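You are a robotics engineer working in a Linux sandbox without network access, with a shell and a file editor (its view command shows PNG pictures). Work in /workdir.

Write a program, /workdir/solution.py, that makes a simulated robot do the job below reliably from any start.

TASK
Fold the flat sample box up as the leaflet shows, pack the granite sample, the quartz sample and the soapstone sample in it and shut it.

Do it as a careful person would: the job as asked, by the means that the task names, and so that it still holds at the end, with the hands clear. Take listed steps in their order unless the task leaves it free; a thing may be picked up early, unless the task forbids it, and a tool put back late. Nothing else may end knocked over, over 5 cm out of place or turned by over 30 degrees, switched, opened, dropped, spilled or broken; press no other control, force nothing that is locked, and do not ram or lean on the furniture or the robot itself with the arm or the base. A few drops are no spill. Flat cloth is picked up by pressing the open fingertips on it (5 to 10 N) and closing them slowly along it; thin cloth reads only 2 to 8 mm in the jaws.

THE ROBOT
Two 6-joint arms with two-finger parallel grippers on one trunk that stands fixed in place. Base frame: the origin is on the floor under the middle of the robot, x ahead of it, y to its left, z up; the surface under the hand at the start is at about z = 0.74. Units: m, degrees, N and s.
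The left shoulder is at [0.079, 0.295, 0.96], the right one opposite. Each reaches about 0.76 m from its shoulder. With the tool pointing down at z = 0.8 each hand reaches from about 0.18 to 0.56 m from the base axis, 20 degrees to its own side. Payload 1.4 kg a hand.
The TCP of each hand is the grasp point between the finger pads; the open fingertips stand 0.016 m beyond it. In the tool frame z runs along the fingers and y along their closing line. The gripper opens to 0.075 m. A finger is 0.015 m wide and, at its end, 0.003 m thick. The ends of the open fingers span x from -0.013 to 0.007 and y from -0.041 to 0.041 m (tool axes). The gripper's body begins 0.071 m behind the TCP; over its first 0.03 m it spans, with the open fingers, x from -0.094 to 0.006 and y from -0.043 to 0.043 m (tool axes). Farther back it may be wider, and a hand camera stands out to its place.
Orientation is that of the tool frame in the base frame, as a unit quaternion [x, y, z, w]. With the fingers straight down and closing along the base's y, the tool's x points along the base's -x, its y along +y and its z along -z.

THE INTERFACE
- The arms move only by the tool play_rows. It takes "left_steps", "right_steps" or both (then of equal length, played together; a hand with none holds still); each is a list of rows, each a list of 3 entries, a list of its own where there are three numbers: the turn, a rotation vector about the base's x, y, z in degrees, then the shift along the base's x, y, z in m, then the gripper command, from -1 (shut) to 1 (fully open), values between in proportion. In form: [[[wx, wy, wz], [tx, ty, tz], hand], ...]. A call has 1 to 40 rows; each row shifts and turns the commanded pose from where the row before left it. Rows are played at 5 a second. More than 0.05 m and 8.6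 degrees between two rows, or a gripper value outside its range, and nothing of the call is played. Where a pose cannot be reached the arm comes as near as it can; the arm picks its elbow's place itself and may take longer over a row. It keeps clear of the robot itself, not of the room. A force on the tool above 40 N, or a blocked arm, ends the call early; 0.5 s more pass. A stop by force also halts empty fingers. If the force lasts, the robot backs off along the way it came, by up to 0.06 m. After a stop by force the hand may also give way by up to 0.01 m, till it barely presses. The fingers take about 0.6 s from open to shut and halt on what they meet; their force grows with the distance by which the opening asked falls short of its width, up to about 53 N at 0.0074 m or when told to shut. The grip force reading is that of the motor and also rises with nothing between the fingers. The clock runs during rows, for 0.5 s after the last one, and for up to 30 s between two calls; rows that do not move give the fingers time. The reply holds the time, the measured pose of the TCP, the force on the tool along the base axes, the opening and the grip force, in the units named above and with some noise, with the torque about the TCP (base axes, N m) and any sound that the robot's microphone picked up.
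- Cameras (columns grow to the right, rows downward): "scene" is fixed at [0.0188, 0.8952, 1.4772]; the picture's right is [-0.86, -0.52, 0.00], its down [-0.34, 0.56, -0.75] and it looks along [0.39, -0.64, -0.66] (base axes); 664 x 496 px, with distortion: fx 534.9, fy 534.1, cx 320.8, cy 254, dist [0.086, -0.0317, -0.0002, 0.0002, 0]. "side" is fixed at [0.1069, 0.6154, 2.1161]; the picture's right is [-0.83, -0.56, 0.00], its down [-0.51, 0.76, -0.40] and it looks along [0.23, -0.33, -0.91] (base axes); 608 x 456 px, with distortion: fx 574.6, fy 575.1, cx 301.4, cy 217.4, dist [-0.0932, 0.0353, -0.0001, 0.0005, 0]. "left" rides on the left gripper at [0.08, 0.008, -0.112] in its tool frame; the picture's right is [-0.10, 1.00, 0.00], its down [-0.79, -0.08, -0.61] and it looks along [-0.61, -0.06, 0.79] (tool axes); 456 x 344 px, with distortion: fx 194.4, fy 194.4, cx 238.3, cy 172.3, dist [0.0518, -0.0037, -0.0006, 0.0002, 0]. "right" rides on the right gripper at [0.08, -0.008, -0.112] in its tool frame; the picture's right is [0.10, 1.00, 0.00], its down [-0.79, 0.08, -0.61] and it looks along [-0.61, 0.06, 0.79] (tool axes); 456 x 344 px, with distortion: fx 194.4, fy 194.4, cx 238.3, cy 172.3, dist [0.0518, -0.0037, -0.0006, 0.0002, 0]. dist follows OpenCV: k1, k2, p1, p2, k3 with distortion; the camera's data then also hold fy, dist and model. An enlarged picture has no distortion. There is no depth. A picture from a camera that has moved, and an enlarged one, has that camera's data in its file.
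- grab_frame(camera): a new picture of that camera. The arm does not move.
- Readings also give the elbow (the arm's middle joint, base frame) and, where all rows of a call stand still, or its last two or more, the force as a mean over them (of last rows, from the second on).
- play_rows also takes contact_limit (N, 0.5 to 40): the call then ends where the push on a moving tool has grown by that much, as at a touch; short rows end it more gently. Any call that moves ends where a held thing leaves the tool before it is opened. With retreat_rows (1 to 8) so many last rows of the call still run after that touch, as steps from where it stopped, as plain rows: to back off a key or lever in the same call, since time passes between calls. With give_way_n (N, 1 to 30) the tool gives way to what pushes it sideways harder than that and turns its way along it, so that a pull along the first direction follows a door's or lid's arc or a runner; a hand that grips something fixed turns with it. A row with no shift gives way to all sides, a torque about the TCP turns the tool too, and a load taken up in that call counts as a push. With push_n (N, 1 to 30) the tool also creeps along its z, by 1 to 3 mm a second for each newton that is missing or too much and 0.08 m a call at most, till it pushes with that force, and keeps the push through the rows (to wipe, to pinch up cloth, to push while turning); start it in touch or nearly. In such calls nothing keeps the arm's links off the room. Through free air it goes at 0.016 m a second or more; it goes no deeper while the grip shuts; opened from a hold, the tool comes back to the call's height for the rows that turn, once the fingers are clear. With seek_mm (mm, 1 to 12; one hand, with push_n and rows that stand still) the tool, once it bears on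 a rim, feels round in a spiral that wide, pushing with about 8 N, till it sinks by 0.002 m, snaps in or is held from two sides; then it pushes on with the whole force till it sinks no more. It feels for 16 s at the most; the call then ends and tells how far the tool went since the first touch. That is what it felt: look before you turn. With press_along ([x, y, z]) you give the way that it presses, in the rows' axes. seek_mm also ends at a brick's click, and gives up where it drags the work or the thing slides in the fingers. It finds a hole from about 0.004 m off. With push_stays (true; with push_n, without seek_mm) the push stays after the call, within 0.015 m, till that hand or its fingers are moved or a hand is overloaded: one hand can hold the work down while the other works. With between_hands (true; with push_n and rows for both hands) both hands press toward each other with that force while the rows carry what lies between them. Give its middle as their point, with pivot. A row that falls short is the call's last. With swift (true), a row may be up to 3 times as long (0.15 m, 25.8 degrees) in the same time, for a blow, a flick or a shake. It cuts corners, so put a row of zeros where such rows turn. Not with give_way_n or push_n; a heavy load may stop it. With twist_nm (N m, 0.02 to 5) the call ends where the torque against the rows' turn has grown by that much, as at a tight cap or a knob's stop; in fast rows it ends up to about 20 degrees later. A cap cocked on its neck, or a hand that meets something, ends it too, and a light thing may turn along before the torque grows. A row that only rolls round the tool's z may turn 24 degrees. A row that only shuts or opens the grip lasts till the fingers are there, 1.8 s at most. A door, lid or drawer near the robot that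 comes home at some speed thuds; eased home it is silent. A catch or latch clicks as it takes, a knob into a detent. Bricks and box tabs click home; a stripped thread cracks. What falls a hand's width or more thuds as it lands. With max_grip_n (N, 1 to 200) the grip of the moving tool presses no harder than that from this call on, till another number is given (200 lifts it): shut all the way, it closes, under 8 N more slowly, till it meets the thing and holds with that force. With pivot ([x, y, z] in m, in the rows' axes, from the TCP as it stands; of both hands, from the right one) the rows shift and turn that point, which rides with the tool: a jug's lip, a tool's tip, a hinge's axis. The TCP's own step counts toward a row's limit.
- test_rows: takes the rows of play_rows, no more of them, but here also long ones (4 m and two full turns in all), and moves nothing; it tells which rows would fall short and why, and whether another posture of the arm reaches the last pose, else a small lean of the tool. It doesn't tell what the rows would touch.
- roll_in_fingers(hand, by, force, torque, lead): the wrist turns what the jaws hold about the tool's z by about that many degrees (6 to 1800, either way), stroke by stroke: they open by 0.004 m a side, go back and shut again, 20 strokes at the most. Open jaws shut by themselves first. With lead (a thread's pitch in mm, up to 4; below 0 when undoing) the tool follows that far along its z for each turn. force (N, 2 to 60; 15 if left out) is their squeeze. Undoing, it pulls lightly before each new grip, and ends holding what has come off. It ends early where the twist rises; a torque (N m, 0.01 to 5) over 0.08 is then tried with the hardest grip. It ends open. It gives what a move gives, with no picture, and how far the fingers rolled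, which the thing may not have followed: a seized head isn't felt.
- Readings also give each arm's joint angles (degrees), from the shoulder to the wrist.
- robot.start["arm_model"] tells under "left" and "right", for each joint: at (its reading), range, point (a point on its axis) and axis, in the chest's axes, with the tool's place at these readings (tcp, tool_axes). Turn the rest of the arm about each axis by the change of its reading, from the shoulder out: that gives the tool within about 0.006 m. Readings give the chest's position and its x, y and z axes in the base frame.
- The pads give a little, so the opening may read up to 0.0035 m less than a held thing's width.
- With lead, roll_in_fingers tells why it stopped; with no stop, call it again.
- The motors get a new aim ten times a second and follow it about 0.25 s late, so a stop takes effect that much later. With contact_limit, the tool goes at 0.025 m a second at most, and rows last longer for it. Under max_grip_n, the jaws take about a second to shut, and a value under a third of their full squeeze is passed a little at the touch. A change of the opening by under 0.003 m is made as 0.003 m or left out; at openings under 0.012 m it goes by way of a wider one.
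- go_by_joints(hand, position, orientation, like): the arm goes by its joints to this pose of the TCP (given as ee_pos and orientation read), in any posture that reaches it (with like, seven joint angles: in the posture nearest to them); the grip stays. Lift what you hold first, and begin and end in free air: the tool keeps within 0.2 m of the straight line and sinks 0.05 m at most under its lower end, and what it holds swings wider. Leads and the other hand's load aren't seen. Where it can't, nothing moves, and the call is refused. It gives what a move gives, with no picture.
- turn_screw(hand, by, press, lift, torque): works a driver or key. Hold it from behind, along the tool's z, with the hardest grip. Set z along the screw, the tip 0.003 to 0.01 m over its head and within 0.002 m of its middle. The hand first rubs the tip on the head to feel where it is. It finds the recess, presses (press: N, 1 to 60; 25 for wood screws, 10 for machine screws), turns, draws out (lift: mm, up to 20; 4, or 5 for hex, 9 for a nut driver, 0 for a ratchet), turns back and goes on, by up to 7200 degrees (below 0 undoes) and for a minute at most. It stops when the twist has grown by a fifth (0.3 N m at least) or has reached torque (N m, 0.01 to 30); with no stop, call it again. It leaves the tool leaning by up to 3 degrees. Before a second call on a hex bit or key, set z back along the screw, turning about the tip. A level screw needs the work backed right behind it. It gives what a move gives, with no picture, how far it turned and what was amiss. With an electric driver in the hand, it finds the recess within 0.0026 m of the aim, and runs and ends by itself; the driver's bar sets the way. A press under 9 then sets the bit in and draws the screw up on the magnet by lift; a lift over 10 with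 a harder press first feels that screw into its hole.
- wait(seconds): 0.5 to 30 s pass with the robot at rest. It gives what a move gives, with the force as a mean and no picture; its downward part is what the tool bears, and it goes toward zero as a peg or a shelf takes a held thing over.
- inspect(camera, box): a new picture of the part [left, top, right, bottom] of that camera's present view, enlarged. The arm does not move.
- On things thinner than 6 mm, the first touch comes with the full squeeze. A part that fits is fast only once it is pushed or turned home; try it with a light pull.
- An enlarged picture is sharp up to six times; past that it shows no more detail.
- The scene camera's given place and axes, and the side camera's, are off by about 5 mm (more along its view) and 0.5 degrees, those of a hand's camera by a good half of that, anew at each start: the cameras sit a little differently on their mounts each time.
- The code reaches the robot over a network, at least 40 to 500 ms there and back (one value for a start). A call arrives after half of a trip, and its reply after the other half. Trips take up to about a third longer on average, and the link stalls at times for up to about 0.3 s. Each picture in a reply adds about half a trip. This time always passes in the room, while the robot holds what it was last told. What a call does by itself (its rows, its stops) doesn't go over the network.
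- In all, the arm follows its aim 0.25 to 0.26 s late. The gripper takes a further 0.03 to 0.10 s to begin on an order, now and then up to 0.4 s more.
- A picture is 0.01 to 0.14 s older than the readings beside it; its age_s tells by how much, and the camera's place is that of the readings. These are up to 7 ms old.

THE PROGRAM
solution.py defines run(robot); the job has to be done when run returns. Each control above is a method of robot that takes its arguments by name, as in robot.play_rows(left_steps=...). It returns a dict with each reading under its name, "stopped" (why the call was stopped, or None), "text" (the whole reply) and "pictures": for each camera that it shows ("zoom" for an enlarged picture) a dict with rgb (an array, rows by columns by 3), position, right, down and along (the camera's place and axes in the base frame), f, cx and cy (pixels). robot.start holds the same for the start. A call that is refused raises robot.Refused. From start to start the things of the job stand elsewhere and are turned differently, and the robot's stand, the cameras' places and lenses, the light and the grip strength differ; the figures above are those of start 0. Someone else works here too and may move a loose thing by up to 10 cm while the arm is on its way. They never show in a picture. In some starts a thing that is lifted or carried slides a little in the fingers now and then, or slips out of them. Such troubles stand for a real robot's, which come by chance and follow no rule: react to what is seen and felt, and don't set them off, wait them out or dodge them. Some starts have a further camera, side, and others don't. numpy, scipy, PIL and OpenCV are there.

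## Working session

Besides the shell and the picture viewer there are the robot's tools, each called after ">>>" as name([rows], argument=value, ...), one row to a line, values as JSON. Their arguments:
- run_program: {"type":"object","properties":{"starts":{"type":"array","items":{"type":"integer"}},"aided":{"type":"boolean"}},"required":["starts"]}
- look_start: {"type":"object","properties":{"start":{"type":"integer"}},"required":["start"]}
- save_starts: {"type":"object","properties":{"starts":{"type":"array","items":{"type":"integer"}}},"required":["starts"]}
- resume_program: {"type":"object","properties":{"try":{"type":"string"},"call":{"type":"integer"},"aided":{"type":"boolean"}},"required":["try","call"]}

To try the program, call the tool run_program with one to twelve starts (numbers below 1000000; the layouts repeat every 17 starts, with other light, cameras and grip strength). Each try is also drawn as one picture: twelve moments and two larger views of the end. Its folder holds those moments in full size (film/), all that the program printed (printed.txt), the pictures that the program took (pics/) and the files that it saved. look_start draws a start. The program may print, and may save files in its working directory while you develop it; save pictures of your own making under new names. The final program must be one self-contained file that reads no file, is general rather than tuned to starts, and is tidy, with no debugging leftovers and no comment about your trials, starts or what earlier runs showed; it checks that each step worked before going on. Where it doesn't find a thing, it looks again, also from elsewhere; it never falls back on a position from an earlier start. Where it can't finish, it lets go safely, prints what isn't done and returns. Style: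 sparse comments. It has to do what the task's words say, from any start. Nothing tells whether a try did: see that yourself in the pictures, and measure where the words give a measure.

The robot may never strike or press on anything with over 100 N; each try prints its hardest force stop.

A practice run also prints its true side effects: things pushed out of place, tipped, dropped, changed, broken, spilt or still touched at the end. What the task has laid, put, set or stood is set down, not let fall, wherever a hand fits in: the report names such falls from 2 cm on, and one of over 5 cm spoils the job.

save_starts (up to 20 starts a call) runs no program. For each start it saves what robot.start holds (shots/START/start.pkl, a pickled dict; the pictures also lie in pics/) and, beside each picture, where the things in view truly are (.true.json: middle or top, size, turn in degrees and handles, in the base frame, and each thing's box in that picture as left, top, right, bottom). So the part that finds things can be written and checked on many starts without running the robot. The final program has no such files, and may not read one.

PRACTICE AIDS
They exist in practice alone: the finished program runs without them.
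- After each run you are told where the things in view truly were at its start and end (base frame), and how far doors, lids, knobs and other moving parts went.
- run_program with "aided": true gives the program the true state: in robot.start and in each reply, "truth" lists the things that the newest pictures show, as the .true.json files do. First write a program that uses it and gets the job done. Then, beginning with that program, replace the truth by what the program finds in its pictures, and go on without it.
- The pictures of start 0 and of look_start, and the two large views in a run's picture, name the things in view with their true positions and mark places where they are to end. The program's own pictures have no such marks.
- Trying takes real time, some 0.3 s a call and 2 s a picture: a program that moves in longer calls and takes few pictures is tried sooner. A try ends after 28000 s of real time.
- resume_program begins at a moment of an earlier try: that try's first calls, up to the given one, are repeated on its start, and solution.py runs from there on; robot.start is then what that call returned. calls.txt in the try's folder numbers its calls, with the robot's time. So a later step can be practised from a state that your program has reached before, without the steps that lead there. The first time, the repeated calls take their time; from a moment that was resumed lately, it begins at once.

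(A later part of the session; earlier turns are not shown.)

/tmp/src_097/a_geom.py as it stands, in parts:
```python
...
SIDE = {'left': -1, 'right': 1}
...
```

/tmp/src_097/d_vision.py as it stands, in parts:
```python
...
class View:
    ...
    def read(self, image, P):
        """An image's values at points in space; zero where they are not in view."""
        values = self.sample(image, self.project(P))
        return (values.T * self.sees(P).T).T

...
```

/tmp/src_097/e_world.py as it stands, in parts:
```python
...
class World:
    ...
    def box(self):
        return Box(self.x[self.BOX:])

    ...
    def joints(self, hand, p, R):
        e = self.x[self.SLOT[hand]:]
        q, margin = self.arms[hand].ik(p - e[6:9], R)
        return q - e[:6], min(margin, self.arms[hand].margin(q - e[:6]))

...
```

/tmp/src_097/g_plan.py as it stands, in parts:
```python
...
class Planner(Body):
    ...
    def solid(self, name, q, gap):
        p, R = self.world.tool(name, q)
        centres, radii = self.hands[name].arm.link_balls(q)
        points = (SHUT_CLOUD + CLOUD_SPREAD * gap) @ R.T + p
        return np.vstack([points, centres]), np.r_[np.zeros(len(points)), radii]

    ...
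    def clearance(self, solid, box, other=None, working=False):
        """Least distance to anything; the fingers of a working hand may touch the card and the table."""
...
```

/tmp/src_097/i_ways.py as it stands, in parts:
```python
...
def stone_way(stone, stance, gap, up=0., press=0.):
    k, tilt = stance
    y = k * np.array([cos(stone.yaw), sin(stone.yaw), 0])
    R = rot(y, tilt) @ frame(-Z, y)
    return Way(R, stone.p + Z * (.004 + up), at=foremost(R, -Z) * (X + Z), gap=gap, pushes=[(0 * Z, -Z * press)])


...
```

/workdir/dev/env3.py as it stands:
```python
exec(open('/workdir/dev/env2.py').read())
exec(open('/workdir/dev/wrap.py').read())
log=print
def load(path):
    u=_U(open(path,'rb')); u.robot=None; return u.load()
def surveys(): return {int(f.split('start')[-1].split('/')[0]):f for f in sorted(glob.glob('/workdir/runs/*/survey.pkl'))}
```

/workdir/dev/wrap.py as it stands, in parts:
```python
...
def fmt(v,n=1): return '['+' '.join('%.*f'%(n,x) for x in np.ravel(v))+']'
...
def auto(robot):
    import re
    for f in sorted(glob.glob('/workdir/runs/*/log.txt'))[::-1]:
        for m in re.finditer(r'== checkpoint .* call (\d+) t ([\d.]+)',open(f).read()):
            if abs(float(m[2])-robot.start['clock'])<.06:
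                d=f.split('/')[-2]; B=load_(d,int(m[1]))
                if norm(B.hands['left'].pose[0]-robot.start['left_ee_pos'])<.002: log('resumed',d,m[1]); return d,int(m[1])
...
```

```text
truly, at the end (base frame, m): flat sample box middle [0.397, 0.313, 0.741], turned 178.0 degrees; granite sample middle [0.338, 0.305, 0.753], turned 178.0 degrees; flat sample box inside top [0.397, 0.311, 0.743], turned 178.0 degrees; quartz sample middle [0.449, 0.308, 0.753], turned 179.0 degrees; soapstone sample middle [0.392, 0.303, 0.753], turned 179.0 degrees; stone sample board middle [0.325, -0.178, 0.747], turned -140.0 degrees; flat sample box right front ear middle [0.33, 0.394, 0.763], turned to 89.5 degrees (shut 90.0, open 0.0); flat sample box wall top middle [0.4, 0.391, 0.784], turned to 92.0 degrees (shut 90.0, open 0.0); flat sample box right side middle [0.3, 0.316, 0.763], turned to 89.6 degrees (shut 90.0, open 0.0); flat sample box right lid wing middle [0.306, 0.311, 0.765], turned to 94.8 degrees (shut 90.0, open 0.0); scrap tray middle [0.55, -0.295, 0.753], turned -90.0 degrees; flat sample box front wall middle [0.4, 0.395, 0.763], turned to 89.3 degrees (shut 90.0, open 0.0); flat sample box inner wall middle [0.4, 0.388, 0.763], turned to 87.0 degrees (shut 90.0, open 0.0); flat sample box lid flap middle [0.4, 0.383, 0.761], turned to 84.3 degrees (shut 90.0, open 0.0); flat sample box lid middle [0.397, 0.306, 0.781], turned to 95.2 degrees (shut 90.0, open 0.0); flat sample box left front ear middle [0.469, 0.389, 0.763], turned to 89.5 degrees (shut 90.0, open 0.0)
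truly, parts that move: flat sample box front wall turns from 90 (shut) to 0 (open) degrees: -0 at the start, -8.2 to 90.8 on the way, 89.3 at the end; flat sample box left side turns from 90 (shut) to 0 (open) degrees: 0 at the start, 0 to 148.3 on the way, 89.6 at the end; flat sample box wall top turns from 90 (shut) to 0 (open) degrees: -0 at the start, -0 to 92 on the way, 92 at the end; flat sample box left front ear turns from 90 (shut) to 0 (open) degrees: -0 at the start, -27.8 to 155.8 on the way, 89.5 at the end; flat sample box inner wall turns from 90 (shut) to 0 (open) degrees: 0 at the start, 0 to 109.1 on the way, 87 at the end; flat sample box back wall turns from 90 (shut) to 0 (open) degrees: -0 at the start, -0.4 to 90.7 on the way, 87.2 at the end; flat sample box right side turns from 90 (shut) to 0 (open) degrees: 0 at the start, 0 to 145.6 on the way, 89.6 at the end; flat sample box left back ear turns from 90 (shut) to 0 (open) degrees: 0 at the start, -27.9 to 153.8 on the way, 90.1 at the end
DONE

start 12: the program ran to its end; ended at 956 s after 420 calls; force stops 1, the hardest at 47 N; side effects: none; picture: runs/097_start12/film.png
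truly, at the start (base frame, m): flat sample box middle [0.352, 0.138, 0.741], turned -81.0 degrees; granite sample middle [0.375, -0.08, 0.764], turned -4.0 degrees; flat sample box inside top [0.354, 0.138, 0.743], turned -81.0 degrees; quartz sample middle [0.453, -0.089, 0.764], turned -9.0 degrees; soapstone sample middle [0.53, -0.097, 0.764], turned -5.0 degrees; stone sample board middle [0.453, -0.089, 0.747], turned -6.0 degrees; flat sample box right front ear middle [0.268, 0.004, 0.741], turned to 0.0 degrees (shut 90.0, open 0.0); flat sample box right side middle [0.371, 0.021, 0.741], turned to 0.0 degrees (shut 90.0, open 0.0); flat sample box front wall middle [0.25, 0.121, 0.741], turned to -0.0 degrees (shut 90.0, open 0.0); flat sample box wall top middle [0.226, 0.117, 0.741], turned to -0.0 degrees (shut 90.0, open 0.0); flat sample box inner wall middle [0.202, 0.113, 0.741], turned to -0.0 degrees (shut 90.0, open 0.0); flat sample box left side middle [0.333, 0.254, 0.741], turned to 0.0 degrees (shut 90.0, open 0.0); flat sample box right back ear middle [0.473, 0.038, 0.741], turned to 0.0 degrees (shut 90.0, open 0.0); flat sample box left front ear middle [0.229, 0.237, 0.741], turned to 0.0 degrees (shut 90.0, open 0.0); flat sample box back wall middle [0.454, 0.154, 0.741], turned to -0.0 degrees (shut 90.0, open 0.0); flat sample box left back ear middle [0.435, 0.27, 0.741], turned to 0.0 degrees (shut 90.0, open 0.0)
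truly, at the end (base frame, m): flat sample box middle [0.389, 0.362, 0.742], turned -176.0 degrees; granite sample middle [0.375, -0.08, 0.764], turned -4.0 degrees; flat sample box inside top [0.389, 0.36, 0.743], turned -176.0 degrees; quartz sample middle [0.453, -0.089, 0.764], turned -9.0 degrees; soapstone sample middle [0.53, -0.097, 0.764], turned -5.0 degrees; flat sample box right front ear middle [0.314, 0.435, 0.763], turned to 89.5 degrees (shut 90.0, open 0.0); flat sample box wall top middle [0.383, 0.44, 0.785], turned to 79.4 degrees (shut 90.0, open 0.0); flat sample box right side middle [0.292, 0.355, 0.763], turned to 89.5 degrees (shut 90.0, open 0.0); flat sample box front wall middle [0.383, 0.444, 0.763], turned to 89.4 degrees (shut 90.0, open 0.0); flat sample box inner wall middle [0.383, 0.436, 0.765], turned to 99.5 degrees (shut 90.0, open 0.0); flat sample box left front ear middle [0.453, 0.445, 0.764], turned to 89.9 degrees (shut 90.0, open 0.0); flat sample box right back ear middle [0.322, 0.275, 0.763], turned to 80.6 degrees (shut 90.0, open 0.0); scrap tray middle [0.6, -0.295, 0.753], turned -90.0 degrees; stone sample board middle [0.453, -0.089, 0.747], turned -6.0 degrees; flat sample box left side middle [0.486, 0.369, 0.763], turned to 88.4 degrees (shut 90.0, open 0.0); flat sample box back wall middle [0.396, 0.259, 0.742], turned to -0.0 degrees (shut 90.0, open 0.0)
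truly, parts that move: flat sample box right front ear turns from 90 (shut) to 0 (open) degrees: 0 at the start, -22.8 to 163.6 on the way, 89.5 at the end; flat sample box right side turns from 90 (shut) to 0 (open) degrees: 0 at the start, 0 to 144.5 on the way, 89.5 at the end; flat sample box front wall turns from 90 (shut) to 0 (open) degrees: -0 at the start, -6.8 to 90.9 on the way, 89.4 at the end; flat sample box wall top turns from 90 (shut) to 0 (open) degrees: -0 at the start, -0 to 81 on the way, 79.4 at the end; flat sample box inner wall turns from 90 (shut) to 0 (open) degrees: -0 at the start, -0 to 110.4 on the way, 99.5 at the end; flat sample box left side turns from 90 (shut) to 0 (open) degrees: 0 at the start, 0 to 141.5 on the way, 88.4 at the end; flat sample box right back ear turns from 90 (shut) to 0 (open) degrees: 0 at the start, -22.8 to 153.4 on the way, 80.6 at the end; flat sample box left front ear turns from 90 (shut) to 0 (open) degrees: 0 at the start, -11.1 to 155.8 on the way, 89.9 at the end
GAVE UP the box is not where it was

start 13: the program ran to its end; ended at 1060 s after 587 calls; force stops 0; side effects: none; picture: runs/097_start13/film.png
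truly, at the start (base frame, m): flat sample box middle [0.375, 0.187, 0.741], turned -98.0 degrees; granite sample middle [0.355, -0.05, 0.764], turned -87.0 degrees; flat sample box inside top [0.376, 0.187, 0.743], turned -98.0 degrees; quartz sample middle [0.356, -0.128, 0.764], turned -92.0 degrees; soapstone sample middle [0.358, -0.206, 0.764], turned -88.0 degrees; flat sample box right front ear middle [0.255, 0.084, 0.741], turned to -0.0 degrees (shut 90.0, open 0.0); flat sample box front wall middle [0.272, 0.201, 0.741], turned to -0.0 degrees (shut 90.0, open 0.0); flat sample box right side middle [0.359, 0.07, 0.741], turned to 0.0 degrees (shut 90.0, open 0.0); flat sample box wall top middle [0.247, 0.204, 0.741], turned to -0.0 degrees (shut 90.0, open 0.0); flat sample box inner wall middle [0.223, 0.207, 0.741], turned to 0.0 degrees (shut 90.0, open 0.0); stone sample board middle [0.356, -0.128, 0.747], turned -89.0 degrees; flat sample box right back ear middle [0.461, 0.057, 0.741], turned to 0.0 degrees (shut 90.0, open 0.0); flat sample box back wall middle [0.477, 0.174, 0.741], turned to -0.0 degrees (shut 90.0, open 0.0); flat sample box left front ear middle [0.286, 0.318, 0.741], turned to -0.0 degrees (shut 90.0, open 0.0); flat sample box left side middle [0.39, 0.305, 0.741], turned to 0.0 degrees (shut 90.0, open 0.0); flat sample box left back ear middle [0.492, 0.291, 0.741], turned to 0.0 degrees (shut 90.0, open 0.0)
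truly, at the end (base frame, m): flat sample box middle [0.381, 0.32, 0.741], turned -177.0 degrees; granite sample middle [0.316, 0.307, 0.753], turned -178.0 degrees; flat sample box inside top [0.381, 0.318, 0.743], turned -177.0 degrees; quartz sample middle [0.433, 0.318, 0.753], turned -178.0 degrees; soapstone sample middle [0.375, 0.313, 0.753], turned -177.0 degrees; flat sample box right front ear middle [0.308, 0.395, 0.763], turned to 89.5 degrees (shut 90.0, open 0.0); flat sample box wall top middle [0.377, 0.398, 0.784], turned to 94.9 degrees (shut 90.0, open 0.0); flat sample box front wall middle [0.377, 0.402, 0.763], turned to 89.4 degrees (shut 90.0, open 0.0); stone sample board middle [0.356, -0.128, 0.747], turned -89.0 degrees; flat sample box inner wall middle [0.377, 0.395, 0.763], turned to 84.2 degrees (shut 90.0, open 0.0); flat sample box right side middle [0.285, 0.315, 0.763], turned to 89.8 degrees (shut 90.0, open 0.0); flat sample box lid flap middle [0.377, 0.39, 0.761], turned to 84.3 degrees (shut 90.0, open 0.0); flat sample box right lid wing middle [0.29, 0.31, 0.765], turned to 90.2 degrees (shut 90.0, open 0.0); scrap tray middle [0.55, -0.245, 0.753], turned -90.0 degrees; flat sample box lid middle [0.381, 0.313, 0.781], turned to 95.2 degrees (shut 90.0, open 0.0); flat sample box left front ear middle [0.446, 0.402, 0.763], turned to 89.5 degrees (shut 90.0, open 0.0)
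truly, parts that move: flat sample box right front ear turns from 90 (shut) to 0 (open) degrees: -0 at the start, -21.3 to 163.7 on the way, 89.5 at the end; flat sample box front wall turns from 90 (shut) to 0 (open) degrees: -0 at the start, -7.8 to 90.9 on the way, 89.4 at the end; flat sample box right side turns from 90 (shut) to 0 (open) degrees: 0 at the start, 0 to 143.8 on the way, 89.8 at the end; flat sample box wall top turns from 90 (shut) to 0 (open) degrees: -0 at the start, -0 to 95.1 on the way, 94.9 at the end; flat sample box inner wall turns from 90 (shut) to 0 (open) degrees: 0 at the start, 0 to 107.8 on the way, 84.2 at the end; flat sample box right back ear turns from 90 (shut) to 0 (open) degrees: 0 at the start, -21.3 to 161.9 on the way, 89.3 at the end; flat sample box back wall turns from 90 (shut) to 0 (open) degrees: -0 at the start, -3.7 to 90.8 on the way, 87.2 at the end; flat sample box left front ear turns from 90 (shut) to 0 (open) degrees: -0 at the start, -18.6 to 155.7 on the way, 89.5 at the end
DONE

start 14: the program ran to its end; ended at 1168 s after 635 calls; force stops 1, the hardest at 40 N; side effects: none; picture: runs/097_start14/film.png
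truly, at the start (base frame, m): flat sample box middle [0.324, 0.172, 0.741], turned 37.0 degrees; granite sample middle [0.321, -0.306, 0.764], turned 71.0 degrees; flat sample box inside top [0.323, 0.173, 0.743], turned 37.0 degrees; quartz sample middle [0.349, -0.233, 0.764], turned 66.0 degrees; soapstone sample middle [0.377, -0.16, 0.764], turned 70.0 degrees; stone sample board middle [0.349, -0.233, 0.747], turned 69.0 degrees; flat sample box front wall middle [0.386, 0.089, 0.741], turned to -0.0 degrees (shut 90.0, open 0.0); flat sample box left front ear middle [0.293, 0.017, 0.741], turned to 0.0 degrees (shut 90.0, open 0.0); flat sample box wall top middle [0.401, 0.069, 0.741], turned to -0.0 degrees (shut 90.0, open 0.0); flat sample box inner wall middle [0.416, 0.049, 0.741], turned to 0.0 degrees (shut 90.0, open 0.0); flat sample box left side middle [0.23, 0.101, 0.741], turned to 0.0 degrees (shut 90.0, open 0.0); flat sample box right front ear middle [0.482, 0.158, 0.741], turned to -0.0 degrees (shut 90.0, open 0.0); flat sample box back wall middle [0.263, 0.254, 0.741], turned to -0.0 degrees (shut 90.0, open 0.0); flat sample box right side middle [0.419, 0.242, 0.741], turned to 0.0 degrees (shut 90.0, open 0.0); flat sample box left back ear middle [0.168, 0.183, 0.741], turned to 0.0 degrees (shut 90.0, open 0.0); flat sample box right back ear middle [0.357, 0.324, 0.741], turned to 0.0 degrees (shut 90.0, open 0.0)
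truly, at the end (base frame, m): flat sample box middle [0.386, 0.309, 0.741], turned -180.0 degrees; granite sample middle [0.327, 0.297, 0.753], turned 0.0 degrees; flat sample box inside top [0.386, 0.307, 0.743], turned -180.0 degrees; quartz sample middle [0.439, 0.298, 0.753], turned 1.0 degrees; stone sample board middle [0.349, -0.233, 0.747], turned 69.0 degrees; flat sample box right front ear middle [0.315, 0.387, 0.763], turned to 89.5 degrees (shut 90.0, open 0.0); flat sample box wall top middle [0.385, 0.388, 0.784], turned to 94.6 degrees (shut 90.0, open 0.0); scrap tray middle [0.55, -0.345, 0.753], turned -90.0 degrees; flat sample box front wall middle [0.385, 0.391, 0.763], turned to 89.4 degrees (shut 90.0, open 0.0); flat sample box right side middle [0.289, 0.308, 0.763], turned to 89.8 degrees (shut 90.0, open 0.0); flat sample box inner wall middle [0.385, 0.384, 0.763], turned to 84.5 degrees (shut 90.0, open 0.0); flat sample box right lid wing middle [0.294, 0.304, 0.765], turned to 90.9 degrees (shut 90.0, open 0.0); flat sample box lid flap middle [0.385, 0.379, 0.761], turned to 84.2 degrees (shut 90.0, open 0.0); flat sample box lid middle [0.386, 0.302, 0.781], turned to 95.2 degrees (shut 90.0, open 0.0); flat sample box left front ear middle [0.454, 0.388, 0.763], turned to 89.5 degrees (shut 90.0, open 0.0); flat sample box right back ear middle [0.314, 0.23, 0.763], turned to 89.3 degrees (shut 90.0, open 0.0)
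truly, parts that move: flat sample box front wall turns from 90 (shut) to 0 (open) degrees: -0 at the start, -7.8 to 91.1 on the way, 89.4 at the end; flat sample box left front ear turns from 90 (shut) to 0 (open) degrees: 0 at the start, -46.2 to 155.8 on the way, 89.5 at the end; flat sample box wall top turns from 90 (shut) to 0 (open) degrees: -0 at the start, -0 to 97.7 on the way, 94.6 at the end; flat sample box inner wall turns from 90 (shut) to 0 (open) degrees: 0 at the start, 0 to 110 on the way, 84.5 at the end; flat sample box left side turns from 90 (shut) to 0 (open) degrees: 0 at the start, 0 to 153.6 on the way, 90 at the end; flat sample box right front ear turns from 90 (shut) to 0 (open) degrees: -0 at the start, -21.5 to 163.6 on the way, 89.5 at the end; flat sample box back wall turns from 90 (shut) to 0 (open) degrees: -0 at the start, -0.3 to 90.7 on the way, 87.2 at the end; flat sample box right side turns from 90 (shut) to 0 (open) degrees: 0 at the start, 0 to 145 on the way, 89.8 at the end
DONE

start 15: the program ran to its end; ended at 858 s after 471 calls; force stops 0; side effects: none; picture: runs/097_start15/film.png
truly, at the start (base frame, m): flat sample box middle [0.413, 0.222, 0.741], turned -80.0 degrees; granite sample middle [0.405, -0.034, 0.764], turned 12.0 degrees; flat sample box inside top [0.414, 0.222, 0.743], turned -80.0 degrees; quartz sample middle [0.482, -0.02, 0.764], turned 7.0 degrees; soapstone sample middle [0.558, -0.006, 0.764], turned 11.0 degrees; flat sample box front wall middle [0.311, 0.204, 0.741], turned to -0.0 degrees (shut 90.0, open 0.0); flat sample box wall top middle [0.286, 0.2, 0.741], turned to -0.0 degrees (shut 90.0, open 0.0); flat sample box inner wall middle [0.262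, 0.196, 0.741], turned to 0.0 degrees (shut 90.0, open 0.0); flat sample box left front ear middle [0.289, 0.32, 0.741], turned to -0.0 degrees (shut 90.0, open 0.0); flat sample box left side middle [0.392, 0.338, 0.741], turned to 0.0 degrees (shut 90.0, open 0.0); flat sample box right front ear middle [0.329, 0.088, 0.741], turned to -0.0 degrees (shut 90.0, open 0.0); flat sample box right side middle [0.433, 0.106, 0.741], turned to 0.0 degrees (shut 90.0, open 0.0); flat sample box back wall middle [0.514, 0.24, 0.741], turned to -0.0 degrees (shut 90.0, open 0.0); flat sample box left back ear middle [0.493, 0.356, 0.741], turned to 0.0 degrees (shut 90.0, open 0.0); flat sample box right back ear middle [0.534, 0.124, 0.741], turned to 0.0 degrees (shut 90.0, open 0.0); flat sample box lid middle [0.611, 0.257, 0.741], turned to 0.0 degrees (shut 90.0, open 0.0)
truly, at the end (base frame, m): flat sample box middle [0.38, 0.366, 0.741], turned -179.0 degrees; granite sample middle [0.324, 0.363, 0.753], turned 1.0 degrees; flat sample box inside top [0.38, 0.364, 0.743], turned -179.0 degrees; quartz sample middle [0.433, 0.362, 0.753], turned 1.0 degrees; soapstone sample middle [0.558, -0.006, 0.764], turned 11.0 degrees; flat sample box wall top middle [0.378, 0.444, 0.784], turned to 94.0 degrees (shut 90.0, open 0.0); flat sample box right side middle [0.283, 0.364, 0.763], turned to 89.7 degrees (shut 90.0, open 0.0); flat sample box front wall middle [0.378, 0.448, 0.763], turned to 89.3 degrees (shut 90.0, open 0.0); flat sample box inner wall middle [0.378, 0.441, 0.763], turned to 85.0 degrees (shut 90.0, open 0.0); flat sample box left front ear middle [0.448, 0.446, 0.763], turned to 89.5 degrees (shut 90.0, open 0.0); flat sample box right back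 ear middle [0.309, 0.282, 0.763], turned to 81.2 degrees (shut 90.0, open 0.0); flat sample box left side middle [0.476, 0.368, 0.763], turned to 89.5 degrees (shut 90.0, open 0.0); scrap tray middle [0.6, -0.195, 0.753], turned -90.0 degrees; flat sample box back wall middle [0.382, 0.263, 0.741], turned to 0.0 degrees (shut 90.0, open 0.0); flat sample box left back ear middle [0.454, 0.287, 0.763], turned to 85.3 degrees (shut 90.0, open 0.0)
truly, parts that move: flat sample box front wall turns from 90 (shut) to 0 (open) degrees: -0 at the start, -7.1 to 92 on the way, 89.3 at the end; flat sample box wall top turns from 90 (shut) to 0 (open) degrees: -0 at the start, -0 to 98.1 on the way, 94 at the end; flat sample box inner wall turns from 90 (shut) to 0 (open) degrees: 0 at the start, 0 to 108.7 on the way, 85 at the end; flat sample box left front ear turns from 90 (shut) to 0 (open) degrees: -0 at the start, -17.2 to 156.1 on the way, 89.5 at the end; flat sample box left side turns from 90 (shut) to 0 (open) degrees: 0 at the start, 0 to 142.3 on the way, 89.5 at the end; flat sample box right front ear turns from 90 (shut) to 0 (open) degrees: -0 at the start, -14.3 to 166.5 on the way, 89.5 at the end; flat sample box right side turns from 90 (shut) to 0 (open) degrees: 0 at the start, 0 to 141.2 on the way, 89.7 at the end; flat sample box back wall turns from 90 (shut) to 0 (open) degrees: -0 at the start, -0.8 to 1.6 on the way, 0 at the end
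GAVE UP there is no room to take the soapstone sample

start 16: the program ran to its end; ended at 1132 s after 596 calls; force stops 1, the hardest at 42 N; side effects: none; picture: runs/097_start16/film.png
truly, at the start (base frame, m): flat sample box middle [0.44, 0.229, 0.741], turned -119.0 degrees; granite sample middle [0.399, -0.015, 0.764], turned -107.0 degrees; flat sample box inside top [0.442, 0.228, 0.743], turned -119.0 degrees; quartz sample middle [0.374, -0.088, 0.764], turned -112.0 degrees; soapstone sample middle [0.349, -0.162, 0.764], turned -108.0 degrees; flat sample box right front ear middle [0.291, 0.176, 0.741], turned to -0.0 degrees (shut 90.0, open 0.0); flat sample box right side middle [0.384, 0.126, 0.741], turned to 0.0 degrees (shut 90.0, open 0.0); flat sample box front wall middle [0.35, 0.279, 0.741], turned to -0.0 degrees (shut 90.0, open 0.0); flat sample box wall top middle [0.328, 0.291, 0.741], turned to -0.0 degrees (shut 90.0, open 0.0); flat sample box inner wall middle [0.307, 0.302, 0.741], turned to 0.0 degrees (shut 90.0, open 0.0); flat sample box right back ear middle [0.474, 0.077, 0.741], turned to 0.0 degrees (shut 90.0, open 0.0); stone sample board middle [0.374, -0.088, 0.747], turned -109.0 degrees; flat sample box back wall middle [0.531, 0.18, 0.741], turned to -0.0 degrees (shut 90.0, open 0.0); flat sample box left front ear middle [0.405, 0.383, 0.741], turned to -0.0 degrees (shut 90.0, open 0.0); flat sample box left side middle [0.497, 0.333, 0.741], turned to 0.0 degrees (shut 90.0, open 0.0); flat sample box left back ear middle [0.587, 0.284, 0.741], turned to 0.0 degrees (shut 90.0, open 0.0)
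truly, at the end (base frame, m): flat sample box middle [0.383, 0.374, 0.741], turned -179.0 degrees; granite sample middle [0.326, 0.368, 0.753], turned -178.0 degrees; flat sample box inside top [0.383, 0.372, 0.743], turned -179.0 degrees; quartz sample middle [0.437, 0.365, 0.753], turned -178.0 degrees; soapstone sample middle [0.38, 0.362, 0.753], turned -178.0 degrees; flat sample box right front ear middle [0.312, 0.45, 0.763], turned to 89.5 degrees (shut 90.0, open 0.0); flat sample box wall top middle [0.381, 0.452, 0.784], turned to 94.9 degrees (shut 90.0, open 0.0); flat sample box right side middle [0.287, 0.371, 0.763], turned to 89.8 degrees (shut 90.0, open 0.0); flat sample box right lid wing middle [0.291, 0.367, 0.765], turned to 89.8 degrees (shut 90.0, open 0.0); flat sample box front wall middle [0.381, 0.456, 0.763], turned to 89.4 degrees (shut 90.0, open 0.0); flat sample box inner wall middle [0.381, 0.449, 0.763], turned to 84.1 degrees (shut 90.0, open 0.0); flat sample box lid flap middle [0.381, 0.444, 0.761], turned to 84.3 degrees (shut 90.0, open 0.0); flat sample box lid middle [0.383, 0.367, 0.781], turned to 95.2 degrees (shut 90.0, open 0.0); flat sample box left front ear middle [0.451, 0.454, 0.763], turned to 89.5 degrees (shut 90.0, open 0.0); stone sample board middle [0.374, -0.089, 0.747], turned -109.0 degrees; scrap tray middle [0.6, -0.245, 0.753], turned -90.0 degrees
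truly, parts that move: flat sample box right front ear turns from 90 (shut) to 0 (open) degrees: -0 at the start, -16 to 166.1 on the way, 89.5 at the end; flat sample box right side turns from 90 (shut) to 0 (open) degrees: 0 at the start, 0 to 142.9 on the way, 89.8 at the end; flat sample box front wall turns from 90 (shut) to 0 (open) degrees: -0 at the start, -6.5 to 90.9 on the way, 89.4 at the end; flat sample box wall top turns from 90 (shut) to 0 (open) degrees: -0 at the start, -0 to 95.1 on the way, 94.9 at the end; flat sample box inner wall turns from 90 (shut) to 0 (open) degrees: 0 at the start, 0 to 110.2 on the way, 84.1 at the end; flat sample box right back ear turns from 90 (shut) to 0 (open) degrees: 0 at the start, -16.2 to 162.9 on the way, 89.3 at the end; flat sample box back wall turns from 90 (shut) to 0 (open) degrees: -0 at the start, -2.4 to 90.8 on the way, 87.2 at the end; flat sample box left front ear turns from 90 (shut) to 0 (open) degrees: -0 at the start, -22.2 to 157.3 on the way, 89.5 at the end
DONE
```

```bash
cd /workdir; grep -H -E "TROUBLE|STOP" runs/097*/log.txt | grep -v "left the tool" | sed 's/np.float64//g; s/; the commanded pose is now the measured one//; s/ (the readings are from after the stop)//; s/ {.stopped in row.*//; s#runs/097_##; s#/log.txt##' | cut -c1-150; grep -h review runs/097*/log.txt | awk '{n=NF; d=$(n-2)-$n; print d, $0}' | sort -n | head -8
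```

```text
start0:TROUBLE an ear does not stay folded
start10:TROUBLE an ear does not stay folded
start12:   #246 play_rows STOP stopped in row 8 (left hand): the force on the tool passed its limit at 47 N {'heard': 'click, click'}
start12:TROUBLE the left hand met too much resistance
start12:TROUBLE the box is not to be found
start12:TROUBLE the box is not where it was
start12:TROUBLE the box is not where it was
start12:TROUBLE the box is not where it was
start12:TROUBLE the box is not where it was
start14:   #127 play_rows STOP stopped in row 27 (left hand): the force on the tool passed its limit at 40 N {}
start15:TROUBLE there is no room to pack the soapstone sample
start15:TROUBLE there is no room to pack the soapstone sample
start15:TROUBLE there is no room to take the soapstone sample
start15:TROUBLE there is no room to pack the soapstone sample
start15:TROUBLE there is no room to pack the soapstone sample
start15:TROUBLE there is no room to take the soapstone sample
start16:   #452 play_rows STOP stopped in row 7 (left hand): the force on the tool passed its limit at 42 N {}
start16:TROUBLE the left hand met too much resistance
start16:   #570 play_rows STOP stopped in row 4 (right hand): the arm was blocked (hand on something outside) {}
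start4:TROUBLE the left hand was stopped on its way
start4:   #547 play_rows STOP stopped in row 5 (left hand): the arm was blocked (hand on something outside) {}
start4:TROUBLE the left hand met too much resistance
start4:   #582 play_rows STOP stopped in row 5 (left hand): the force on the tool passed its limit at 47 N {}
start4:TROUBLE the left hand met too much resistance
start4:   #617 play_rows STOP stopped in row 5 (left hand): the force on the tool passed its limit at 46 N {}
start4:TROUBLE the left hand met too much resistance
start4:   #652 play_rows STOP stopped in row 6 (left hand): the arm was blocked (hand on something outside) {}
start4:TROUBLE the left hand met too much resistance
start4:   #687 play_rows STOP stopped in row 6 (left hand): the force on the tool passed its limit at 56 N {}
start4:TROUBLE the left hand met too much resistance
start4:   #726 play_rows STOP stopped in row 5 (left hand): the force on the tool passed its limit at 47 N {}
start4:TROUBLE the left hand met too much resistance
start6:   #103 play_rows STOP stopped in row 1 (left hand): the arm was blocked (hand on something outside) {}
start6:   #112 play_rows STOP stopped in row 4 (left hand): the force on the tool passed its limit at 40 N {}
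start6:TROUBLE the left hand met too much resistance
start6:   #145 play_rows STOP stopped in row 9 (left hand): the arm was blocked (hand on something outside) {}
start6:TROUBLE the left hand met too much resistance
start6:   #179 play_rows STOP stopped in row 1 (left hand): the arm was blocked (hand on something outside) {}
start6:   #191 play_rows STOP stopped in row 1 (left hand): the arm was blocked (hand on something outside) {}
start6:   #201 play_rows STOP stopped in row 1 (left hand): the force on the tool passed its limit at 40 N {}
start6:   #224 play_rows STOP stopped in row 3 (left hand): the force on the tool passed its limit at 40 N {}
start6:TROUBLE the left hand met too much resistance
start6:TROUBLE the right back ear does not stay folded
start8:TROUBLE there is no room to pack the soapstone sample
start8:TROUBLE there is no room to take the soapstone sample
start8:TROUBLE there is no room to take the soapstone sample
start8:TROUBLE there is no room to pack the soapstone sample
start8:TROUBLE there is no room to take the soapstone sample
start8:TROUBLE there is no room to take the soapstone sample
-61   review left front ear est -3 best -4 true 90 sc 66 near 5 far 66
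-58   review left front ear est -3 best 0 true 90 sc 68 near 15 far 73
-55   review left front ear est 88 best 0 true 90 sc 11 near 16 far 71
-48   review left front ear est -3 best -4 true 90 sc 72 near 25 far 73
-24   review right front ear est 4 best 0 true 90 sc 34 near 11 far 35
-22   review right front ear est 5 best -4 true 90 sc 28 near 9 far 31
-21   review right front ear est 4 best 4 true 90 sc 42 near 21 far 42
-18   review right front ear est 96 best 4 true 90 sc 4 near 11 far 29
```

```bash
cd /workdir && ./lg 097_start12 150 | grep -v "^   relax\|review" | sed -n '/checkpoint 2/,$p' | head -70
```

```text
== checkpoint 2 fold the ears in (519s) call 174 t 390.8 | inner=1 left=78 lfe=89 lbe=86 right=78 rfe=94 rbe=87
front (10, -1) ('right', 0.055, 38, 1) 0.79
  propped #182 tip [71 44 17] gap 55.7 sq 6 F [1 1 16] 78 92
  lifted #197 tip [3 -104 80] gap 55.7 sq 1 F [-5 -8 -2] 48 9 8
   #235 play_rows STOP stopped in row 2 (left hand): the held thing left the tool {}
   #236 play_rows STOP stopped in row 10 (left hand): the held thing left the tool {}
  squeezed #238 tip [-1 -78 18] gap 8.7 sq 55 F [3 3 7] 90 70 110
  drawn #240 tip [-4 -80 4] gap 9.2 sq 13 F [-1 0 28] 90 80 101
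   #246 play_rows STOP stopped in row 8 (left hand): the force on the tool passed its limit at 47 N {'heard': 'click, click'}
   #246 SOUND heard: click, click
TROUBLE the left hand met too much resistance
   at #246 front=90 top=81 inner=99 left=89 lfe=90 lbe=86 right=90 rfe=90 rbe=87
locate ['0.18']
  look #275 rileleleleleleririscsi 0.18 NO [-4 2 -0] 20/89 1/79 1/100 sc 325 321 [0 20 20] OFF front=-69 top=-79 inner=-98 left=-11
locate ['0.12', '0.18']
  look #275 rileleleleleleririscsi 0.18 NO [-4 2 -0] 20/89 1/79 1/100 sc 344 337 [10 0 0] OFF front=-69 top=-79 inner=-98 left=-11
TROUBLE the box is not to be found
   at #275 front=89 top=79 inner=100 left=89 lfe=90 lbe=86 right=90 rfe=90 rbe=81
locate ['0.32']
  look #299 rileleleleleleririscsi 0.32  [-5 -42 -0] 7/89 46/79 40/100 sc 137 212 [10 20 20] OFF front=-82 top=-33 inner=-60 lid=-11 flap=-6 lw=10 rig
  look #299 rileleleleleleririscsi 0.31  [-5 -41 -0]   OFF front=-82 top=-32 inner=-61 lid=-12 flap=-7 lw=10 right=-11
  look #299 rileleleleleleririscsi 0.34  [-4 -41 -0]   OFF front=-82 top=-31 inner=-61 lid=-14 flap=-8 lfe=-92 lbe=-96 lw=10 right=-10 rfe=-84
  stone granite 0.75 err [-2 -1] 0 true [6 354 24] 0
  stone quartz 0.72 err [2 -2] 0 true [-73 360 24] 0
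  stone soapstone 0.65 err [-5 -4] -2 true [-150 366 24] 0
bench [0.371 0.330 -184.000] 0.65 cost 0.08 
drag left ('left', 0, 0, 1) 4 4 [0.023 -0.056 1.909]
  look #301 le 0.48  [-5 -51 -0]   OFF front=-82 top=-31 inner=-61 lid=-14 flap=-8 lfe=-92 lbe=-96 lw=10 right=-10 rfe=-84
  look #309 lescsi 0.22 NO [-7 -52 0]   OFF front=-82 top=-31 inner=-61 lid=-14 flap=-8 lfe=-93 lbe=-96 lw=10 right=-10 rfe=-84
  look #313 lescsi 0.24 NO [-7 -52 0]   OFF front=-82 top=-31 inner=-61 lid=-14 flap=-8 lfe=-93 lbe=-96 lw=10 right=-10 rfe=-84
TROUBLE the box is not where it was
   at #313 front=89 top=79 inner=100 left=88 lfe=90 lbe=86 right=90 rfe=90 rbe=81
locate ['0.33']
  look #337 rileleleleleleririscsi 0.33  [-5 -40 1] 8/89 56/79 44/100 sc 432 436 [10 45 45] OFF front=-81 top=-23 inner=-55 back=9 lid=-26 flap=-18 lf
  look #337 rileleleleleleririscsi 0.31  [-6 -40 0]   OFF front=-81 top=-23 inner=-55 back=13 lid=-30 flap=-21 lfe=-93 lbe=-98 lw=13 right=-10 rfe=-85
  look #337 rileleleleleleririscsi 0.31  [-6 -40 0]   OFF front=-82 top=-23 inner=-55 back=15 lid=-32 flap=-22 lfe=-93 lbe=-98 lw=12 right=-10 rfe=-85
  stone granite 0.71 err [-1 2] -0 true [-26 422 24] 0
  stone quartz 0.71 err [2 -6] 0 true [-104 426 24] 0
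  stone soapstone 0.61 err [-7 -4] -1 true [-182 429 24] 0
bench [0.383 0.318 -176.000] 0.65 cost 0.01 
drag left ('left', 0, 0, 1) 3 3 [-0.008 0.025 -7.547]
  look #339 le 0.32 NO [-6 -40 0]   OFF front=-82 top=-23 inner=-55 back=15 lid=-32 flap=-22 lfe=-93 lbe=-98 lw=12 right=-10 rfe=-85 rbe=-84
  look #343 lescsi 0.31  [-6 -42 0]   OFF front=-82 top=-23 inner=-54 back=15 lid=-33 flap=-22 lfe=-93 lbe=-98 lw=11 right=-10 rfe=-85 rbe=-85
  look #351 lescsi 0.26 NO [-1 -41 0]   OFF front=-82 top=-23 inner=-54 back=15 lid=-33 flap=-22 lfe=-93 lbe=-98 lw=11 right=-10 rfe=-85 rbe=-85
  look #355 lescsi 0.24 NO [-1 -41 0]   OFF front=-82 top=-23 inner=-54 back=15 lid=-33 flap=-22 lfe=-93 lbe=-98 lw=11 right=-10 rfe=-85 rbe=-85
TROUBLE the box is not where it was
   at #355 front=89 top=79 inner=100 left=88 lfe=90 lbe=86 right=90 rfe=90 rbe=81
locate ['0.30']
  look #379 rileleleleleleririscsi 0.30  [0 -40 -0] 8/89 50/79 45/100 sc 465 498 [0 45 45] OFF front=-82 top=-30 inner=-54 back=20 lid=-33 flap=-25 lf
  look #379 rileleleleleleririscsi 0.33  [0 -40 -0]   OFF front=-82 top=-31 inner=-54 back=21 lid=-33 flap=-25 lfe=-93 lbe=-98 lw=7 right=-11 rfe=-86 
  look #379 rileleleleleleririscsi 0.32  [1 -40 -0]   OFF front=-82 top=-31 inner=-54 back=21 lid=-34 flap=-26 lfe=-93 lbe=-98 lw=6 right=-11 rfe=-86 
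  stone granite 0.66 err [-1 2] -0 true [42 400 24] 0
  stone quartz 0.61 err [0 -2] -1 true [-35 414 24] 0
  stone soapstone 0.59 err [-7 -0] -2 true [-112 427 24] 0
ears {'left front ear': 0, 'left back ear': 12, 'right front ear': 0, 'right back ear': 12} 0.81
  look #382 ri 0.02 NO [1 -40 -0]   OFF front=-82 top=-31 inner=-54 back=21 lid=-34 flap=-26 lfe=-93 lbe=-98 lw=6 right=-11 rfe=-86 rbe=-82
  look #386 riscsi 0.22 NO [1 -40 -0]   OFF front=-82 top=-31 inner=-54 back=21 lid=-34 flap=-26 lfe=-93 lbe=-98 lw=6 right=-11 rfe=-86 rbe=-82
TROUBLE the box is not where it was
   at #386 front=89 top=79 inner=100 left=88 lfe=90 lbe=86 right=90 rfe=90 rbe=81
locate ['0.32']
  look #410 rileleleleleleririscsi 0.32  [1 -40 0] 10/89 47/79 50/100 sc 403 453 [20 32 32] OFF front=-79 top=-33 inner=-50 back=20 lid=-33 flap=-25 l
  look #410 rileleleleleleririscsi 0.35  [1 -41 -0]   OFF front=-80 top=-34 inner=-48 back=20 lid=-33 flap=-25 lfe=-93 lbe=-99 right=-12 rfe=-86 rbe=-
  look #410 rileleleleleleririscsi 0.34  [1 -41 -0]   OFF front=-80 top=-35 inner=-47 back=20 lid=-33 flap=-25 lfe=-93 lbe=-99 right=-12 rfe=-86 rbe=-
  stone granite 0.67 err [-1 2] 0 true [43 399 24] 0
  stone quartz 0.64 err [0 -5] 1 true [-34 414 24] 0
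  stone soapstone 0.56 err [4 3] 0 true [-111 427 24] 0
ears {'left front ear': 0, 'left back ear': 12, 'right front ear': 0, 'right back ear': 12} 0.79
  look #413 ri 0.03 NO [1 -41 -0]   OFF front=-80 top=-35 inner=-47 back=20 lid=-33 flap=-25 lfe=-93 lbe=-99 right=-12 rfe=-86 rbe=-82
  look #417 riscsi 0.25 NO [1 -41 -0]   OFF front=-80 top=-35 inner=-47 back=20 lid=-33 flap=-25 lfe=-93 lbe=-99 right=-12 rfe=-86 rbe=-82
TROUBLE the box is not where it was
```

```bash
cd /workdir && grep -h "^locate" runs/097*/log.txt | tr '\n' ' '; echo; for s in 0 10; do ./lg 097_start$s 130 | grep -E "^####|review|TROUBLE|   at #|released" | head -12; done; grep -h review runs/097_start{0,4,6,8,10,11,13,14,15,16}/log.txt | awk '{n=NF; d=$(n-2)-$n; print d, $0}' | sort -n | head -14
```

```text
locate ['0.73', '0.15'] locate ['0.73'] locate ['0.73', '0.18'] locate ['0.73'] locate ['0.77', '0.17'] locate ['0.76', '0.18'] locate ['0.18'] locate ['0.12', '0.18'] locate ['0.32'] locate ['0.33'] locate ['0.30'] locate ['0.32'] locate ['0.77', '0.16'] locate ['0.66', '0.20'] locate ['0.73', '0.18'] locate ['0.61'] locate ['0.58'] locate ['0.59'] locate ['0.59'] locate ['0.57'] locate ['0.75', '0.19'] locate ['0.52'] locate ['0.78', '0.19'] locate ['0.74'] locate ['0.56'] locate ['0.58'] locate ['0.58'] locate ['0.53'] locate ['0.57'] locate ['0.74', '0.18'] locate ['0.80'] locate ['0.80'] locate ['0.76'] locate ['0.73'] locate ['0.71', '0.19'] locate ['0.59'] locate ['0.58'] locate ['0.59'] locate ['0.58'] locate ['0.57'] 
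#### 097_start0
  released #141 tip [-81 -87 16] gap 41.1 sq 0 F [3 2 1] 90 76 78
  released #155 tip [-80 89 16] gap 41.6 sq 0 F [4 -2 1] 91 78 78
  released #169 tip [86 -92 19] gap 41.1 sq 0 F [2 1 1] 94 79 75
  released #184 tip [84 94 19] gap 40.8 sq 0 F [1 -2 0] 90 79 74
  review left est 78 best 76 true 79 sc 120 near 121 far 70
  review right est 74 best 72 true 74 sc 58 near 72 far 43
  review left front ear est 90 best 90 true 90 sc 35 near 35 far 20
  review left back ear est 90 best 90 true 87 sc 19 near 19 far 17
  review right front ear est 94 best 100 true 94 sc 25 near 26 far 21
  review right back ear est 92 best 4 true 90 sc 3 near 5 far 11
TROUBLE an ear does not stay folded
#### 097_start10
  released #138 tip [-81 -92 17] gap 40.8 sq 0 F [4 1 0] 87 78 80
  released #153 tip [-82 93 17] gap 41.2 sq 0 F [4 -1 1] 97 81 80
  released #168 tip [85 -94 19] gap 41.0 sq 0 F [2 2 1] 93 80 76
  released #182 tip [84 94 17] gap 40.8 sq 0 F [-0 -2 0] 94 80 76
  review left est 77 best 77 true 80 sc 142 near 142 far 80
  review right est 79 best 72 true 76 sc 70 near 96 far 58
  review left front ear est 88 best 88 true 87 sc 30 near 31 far 15
  review left back ear est 88 best 88 true 88 sc 30 near 30 far 21
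  review right front ear est 91 best 4 true 93 sc 18 near 21 far 26
  review right back ear est 92 best 4 true 92 sc 16 near 16 far 19
TROUBLE an ear does not stay folded
-6   review right back ear est 92 best 4 true 90 sc 3 near 5 far 11
-5   review right front ear est 91 best 4 true 93 sc 18 near 21 far 26
-3   review right back ear est 92 best 4 true 92 sc 16 near 16 far 19
2   review left back ear est 90 best 90 true 87 sc 19 near 19 far 17
2   review right back ear est 90 best 100 true 88 sc 9 near 12 far 10
3   review right back ear est 89 best 100 true 87 sc 18 near 19 far 16
3   review right back ear est 93 best 96 true 91 sc 10 near 15 far 12
3   review right back ear est 94 best 104 true 91 sc 11 near 12 far 9
5   review left back ear est 88 best 96 true 86 sc 14 near 17 far 12
5   review right front ear est 94 best 100 true 94 sc 25 near 26 far 21
6   review left back ear est 85 best 85 true 86 sc 21 near 21 far 15
6   review right back ear est 88 best 100 true 87 sc 16 near 21 far 15
6   review right back ear est 90 best 88 true 86 sc 17 near 18 far 12
6   review right back ear est 91 best 88 true 92 sc 56 near 58 far 52
```

```bash
cd /workdir && ./lg 097_start4 150 | grep -v "^   relax\|review\|  stone" | sed -n '/checkpoint 4/,$p' | head -34;  ./lg 097_start4 150 | grep -B4 "stopped on its way"; ./lg 097_start16 150 | grep -B7 -A3 "#452\|#570"
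```

```text
== checkpoint 4 pack the samples (1193s) call 449 t 896.5 | front=89 top=95 inner=84 left=90 lfe=90 lbe=85 right=90 rfe=90 rbe=88
bench [0.359 0.342 -188.000] 0.65 cost 0.27 
drag left ('left', 0, 0, 1) 3 3 [-0.018 0.004 8.136]
crease left wing left (0, 0, 1) 1.00
  bend left wing 0->27 #473 tip [-76 212 15] gap 27.6 sq 0 F [-2 1 25] 1
  bend left wing 0->36 #488 tip [-92 207 23] gap 62.3 sq 11 F [-5 -0 25] 34
  look #491 lesc 0.62  [-4 2 -0] 7/12 sc 39 41 [0] OFF lw=-6
  bend left wing 7->34 #502 tip [-94 205 20] gap 61.6 sq 12 F [-5 -1 25] 40
  bend left wing 9->86 #513 tip [-87 206 32] gap 46.5 sq 0 F [-4 -2 22] 77
  bend left wing 30->165 #525 tip [-65 199 17] gap 10.5 sq 0 F [0 -3 28] 162
crease right wing left (0, 8, 1) 0.58
  look #532 le 0.40 NO [-5 2 -0]   
  look #538 le 0.38 NO [-4 1 -0]   
   #547 play_rows STOP stopped in row 5 (left hand): the arm was blocked (hand on something outside) {}
TROUBLE the left hand met too much resistance
   at #547 front=89 top=95 inner=84 left=90 lfe=90 lbe=85 lw=92 right=90 rfe=90 rbe=88
locate ['0.56']
crease right wing left (0.025, 0, 1) 0.57
   #582 play_rows STOP stopped in row 5 (left hand): the force on the tool passed its limit at 47 N {}
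TROUBLE the left hand met too much resistance
   at #582 front=89 top=95 inner=84 left=90 lfe=90 lbe=85 lw=92 right=90 rfe=90 rbe=88
locate ['0.58']
crease right wing left (0.025, 0, 1) 0.57
   #617 play_rows STOP stopped in row 5 (left hand): the force on the tool passed its limit at 46 N {}
TROUBLE the left hand met too much resistance
   at #617 front=89 top=95 inner=84 left=90 lfe=90 lbe=85 lw=92 right=90 rfe=90 rbe=88
locate ['0.58']
crease right wing left (0.025, 0, 1) 0.57
   #652 play_rows STOP stopped in row 6 (left hand): the arm was blocked (hand on something outside) {}
TROUBLE the left hand met too much resistance
   at #652 front=89 top=95 inner=84 left=90 lfe=90 lbe=85 lw=92 right=90 rfe=90 rbe=88
locate ['0.53']
crease right wing left (0.025, 0, 1) 0.57
   #687 play_rows STOP stopped in row 6 (left hand): the force on the tool passed its limit at 56 N {}
== checkpoint 2 fold the ears in (555s) call 198 t 404.3 | top=1 inner=1 left=79 lfe=86 lbe=85 right=79 rfe=97 rbe=88
bench [0.335 0.342 -184.000] 0.58 cost 0.46 
drag left ('left', 0, 0, -1) 4 4 [0.059 0.005 -6.529]
   #199 play_rows   {'left hand out of reach, approached as far as the arm can': 'row 17 (row 17: joint 4 at its end (1 is at the shoulder); short by 
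TROUBLE the left hand was stopped on its way
crease right wing left (0, 0, -1) 0.89
  bend right wing 0->36 #413 tip [92 204 13] gap 62.2 sq 10 F [8 -1 24] 35
  bend right wing 11->88 #423 tip [86 200 20] gap 45.9 sq 3 F [8 -1 17] 72
  look #428 le 0.37 NO [-2 3 -1]   
  bend right wing 33->167 #439 tip [67 202 9] gap 9.2 sq 0 F [7 -0 16] 162
crease flap left (0.025, 0, -1) 0.93
   settle #448 bend [-0.1 -1.0 9.8]
   #452 play_rows STOP stopped in row 7 (left hand): the force on the tool passed its limit at 42 N {}
TROUBLE the left hand met too much resistance
   at #452 front=89 top=93 inner=86 left=90 lfe=90 lbe=87 lw=94 right=90 rfe=90 rbe=90 rw=90
   relax #457 left [-1.7 1.0 -2.5 3.1 -1.4 -1.4]
locate ['0.52']
  stone granite 0.68 err [-2 2] 1 true [56 8 13] 0
--
sweep (0.04, 0, -1) 0.62
   landed [0.3 0.9 -2.2]
     seen [0.1 0.1 -2.2]
  horn set #555 tip [-0 -73 54] gap 40.1 sq 0 F [-2 1 21] 
  over #568 tip [43 -14 83] gap 0.0 sq 36 F [3 10 2] 91 68 47 94 90
  horn 32 #569 tip [1 -70 52] gap 40.1 sq 0 F [-1 -6 22] 91 65 59
        #569 tip [43 -17 90] gap 0.0 sq 37 F [5 18 9] 
   #570 play_rows STOP stopped in row 4 (right hand): the arm was blocked (hand on something outside) {}
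  horn 22 #570 tip [4 -69 47] gap 40.5 sq 0 F [-1 -2 1] 91 62 70
        #570 tip [41 -16 93] gap 0.0 sq 36 F [-1 -0 1] 
  horn 12 #571 tip [1 -73 47] gap 40.1 sq 0 F [0 -6 24] 91 63 98
        #571 tip [42 -21 96] gap 0.0 sq 36 F [5 11 10] 
  horn 4 #572 tip [1 -73 45] gap 40.1 sq 0 F [1 -6 26] 90 67 111
```

```bash
cd /workdir && ./lg 097_start8 150 | grep -E "checkpoint|relay|berth|stone soap" | head -16; ./lg 097_start15 150 | grep -E "checkpoint|relay|berth|stone soap" | head -16; cat > /tmp/e4.py <<'E'
exec(open('/workdir/dev/off.py').read())
for s in (8,15):
    f=sorted(glob.glob('/workdir/runs/097_start%d/ck_*.pkl'%s),key=lambda f:int(f.split('_')[-1][:-4]))[-1]
    B=load(f)[0]; st=B.stones['soapstone']; print(s,st.p,st.yaw,B.box.p,B.box.yaw, np.degrees(B.hands['right'].arm.limits).T)
    for hand in SIDE:
      for k in (1,-1):
        for tilt in (0,10,-10,20,-20,28,-28):
            out=[]
            for up in (0,.06):
                w=stone_way(st,(k,tilt),.064,up); q,m=B.world.joints(hand,w.p,w.R)
                out.append('%s m %.0f c %.0f'%(fmt(np.degrees(q),0),m,1000*B.clearance(B.solid(hand,q,.064),B.box,None,True)))
            if m>-8: print(hand,k,tilt,*out)
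E
OMP_NUM_THREADS=1 python3 /tmp/e4.py
```

```text
  stone soapstone 0.55 err [1 6] 4 true [281 180 24] 0
== checkpoint 0 find the blank (75s) call 21 t 37.1 | 
== checkpoint 1 raise the side walls (294s) call 104 t 241.2 | left=81 lfe=-5 lbe=-4 right=83 rfe=-5 rbe=-5
== checkpoint 2 fold the ears in (577s) call 188 t 453.4 | inner=1 left=81 lfe=91 lbe=87 right=80 rfe=95 rbe=88
== checkpoint 3 fold the front wall (899s) call 284 t 657.8 | front=89 top=94 inner=85 left=90 lfe=90 lbe=87 right=92 rfe=90 rbe=85
berth granite 0.38 (1, -28)
relay quartz -1.50 0.80 (1, 10)
berth quartz 0.92 (1, 0)
relay soapstone -2.84 -4.38 (1, 20)
berth soapstone -2.84 (-1, 28)
  stone soapstone 0.59 err [9 6] -4 true [-251 376 24] 0
relay soapstone -4.61 -3.73 (1, 28)
  stone soapstone 0.57 err [-1 1] -1 true [-251 377 24] 0
relay soapstone -3.70 -3.49 (1, 28)
  stone soapstone 0.61 err [9 6] -1 true [-251 377 24] 0
relay soapstone -4.16 -4.25 (1, 28)
  stone soapstone 0.62 err [-4 2] -0 true [248 109 24] 0
== checkpoint 0 find the blank (88s) call 21 t 27.7 | 
== checkpoint 1 raise the side walls (315s) call 124 t 216.9 | left=79 lfe=-4 lbe=-4 right=80
== checkpoint 2 fold the ears in (537s) call 200 t 377.1 | top=1 inner=1 left=77 lfe=87 lbe=86 right=77 rfe=94 rbe=86
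== checkpoint 3 fold the front wall (768s) call 300 t 540.0 | front=89 top=94 inner=85 left=90 lfe=90 lbe=85 right=90 rfe=90 rbe=81
berth granite 0.74 (1, -10)
berth quartz 0.59 (1, -20)
relay soapstone -0.69 -0.69 (1, 28)
berth soapstone -0.69 (1, -28)
  stone soapstone 0.63 err [4 2] 0 true [-166 375 24] 0
relay soapstone -1.15 -1.61 (1, 28)
berth soapstone -1.15 (-1, 10)
  stone soapstone 0.66 err [-2 3] -1 true [-174 372 24] 0
relay soapstone -0.85 -0.60 (1, 28)
  stone soapstone 0.65 err [-2 3] -0 true [-174 373 24] 0
relay soapstone -0.79 -0.94 (1, 28)
8 [ 0.6264 -0.0706  0.748 ] 13.035714285714286 [0.3914 0.3071 0.7401] -182.64533788527746 [[-148.  -88.    2.  -88.    2. -118.]
 [ 173.  118.  175.   88.  178.  118.]]
15 [ 0.5534 -0.0048  0.748 ] 10.961538461538462 [0.3713 0.3604 0.74  ] -177.206084865566 [[-148.  -88.    2.  -88.    2. -118.]
 [ 173.  118.  175.   88.  178.  118.]]
left 1 -28 [28 74 37 49 68 -46] m 5 c 35 [28 74 24 63 68 -46] m -2 c 95
right 1 28 [19 82 31 62 63 102] m 1 c 5 [19 79 23 74 63 102] m -3 c 56
```

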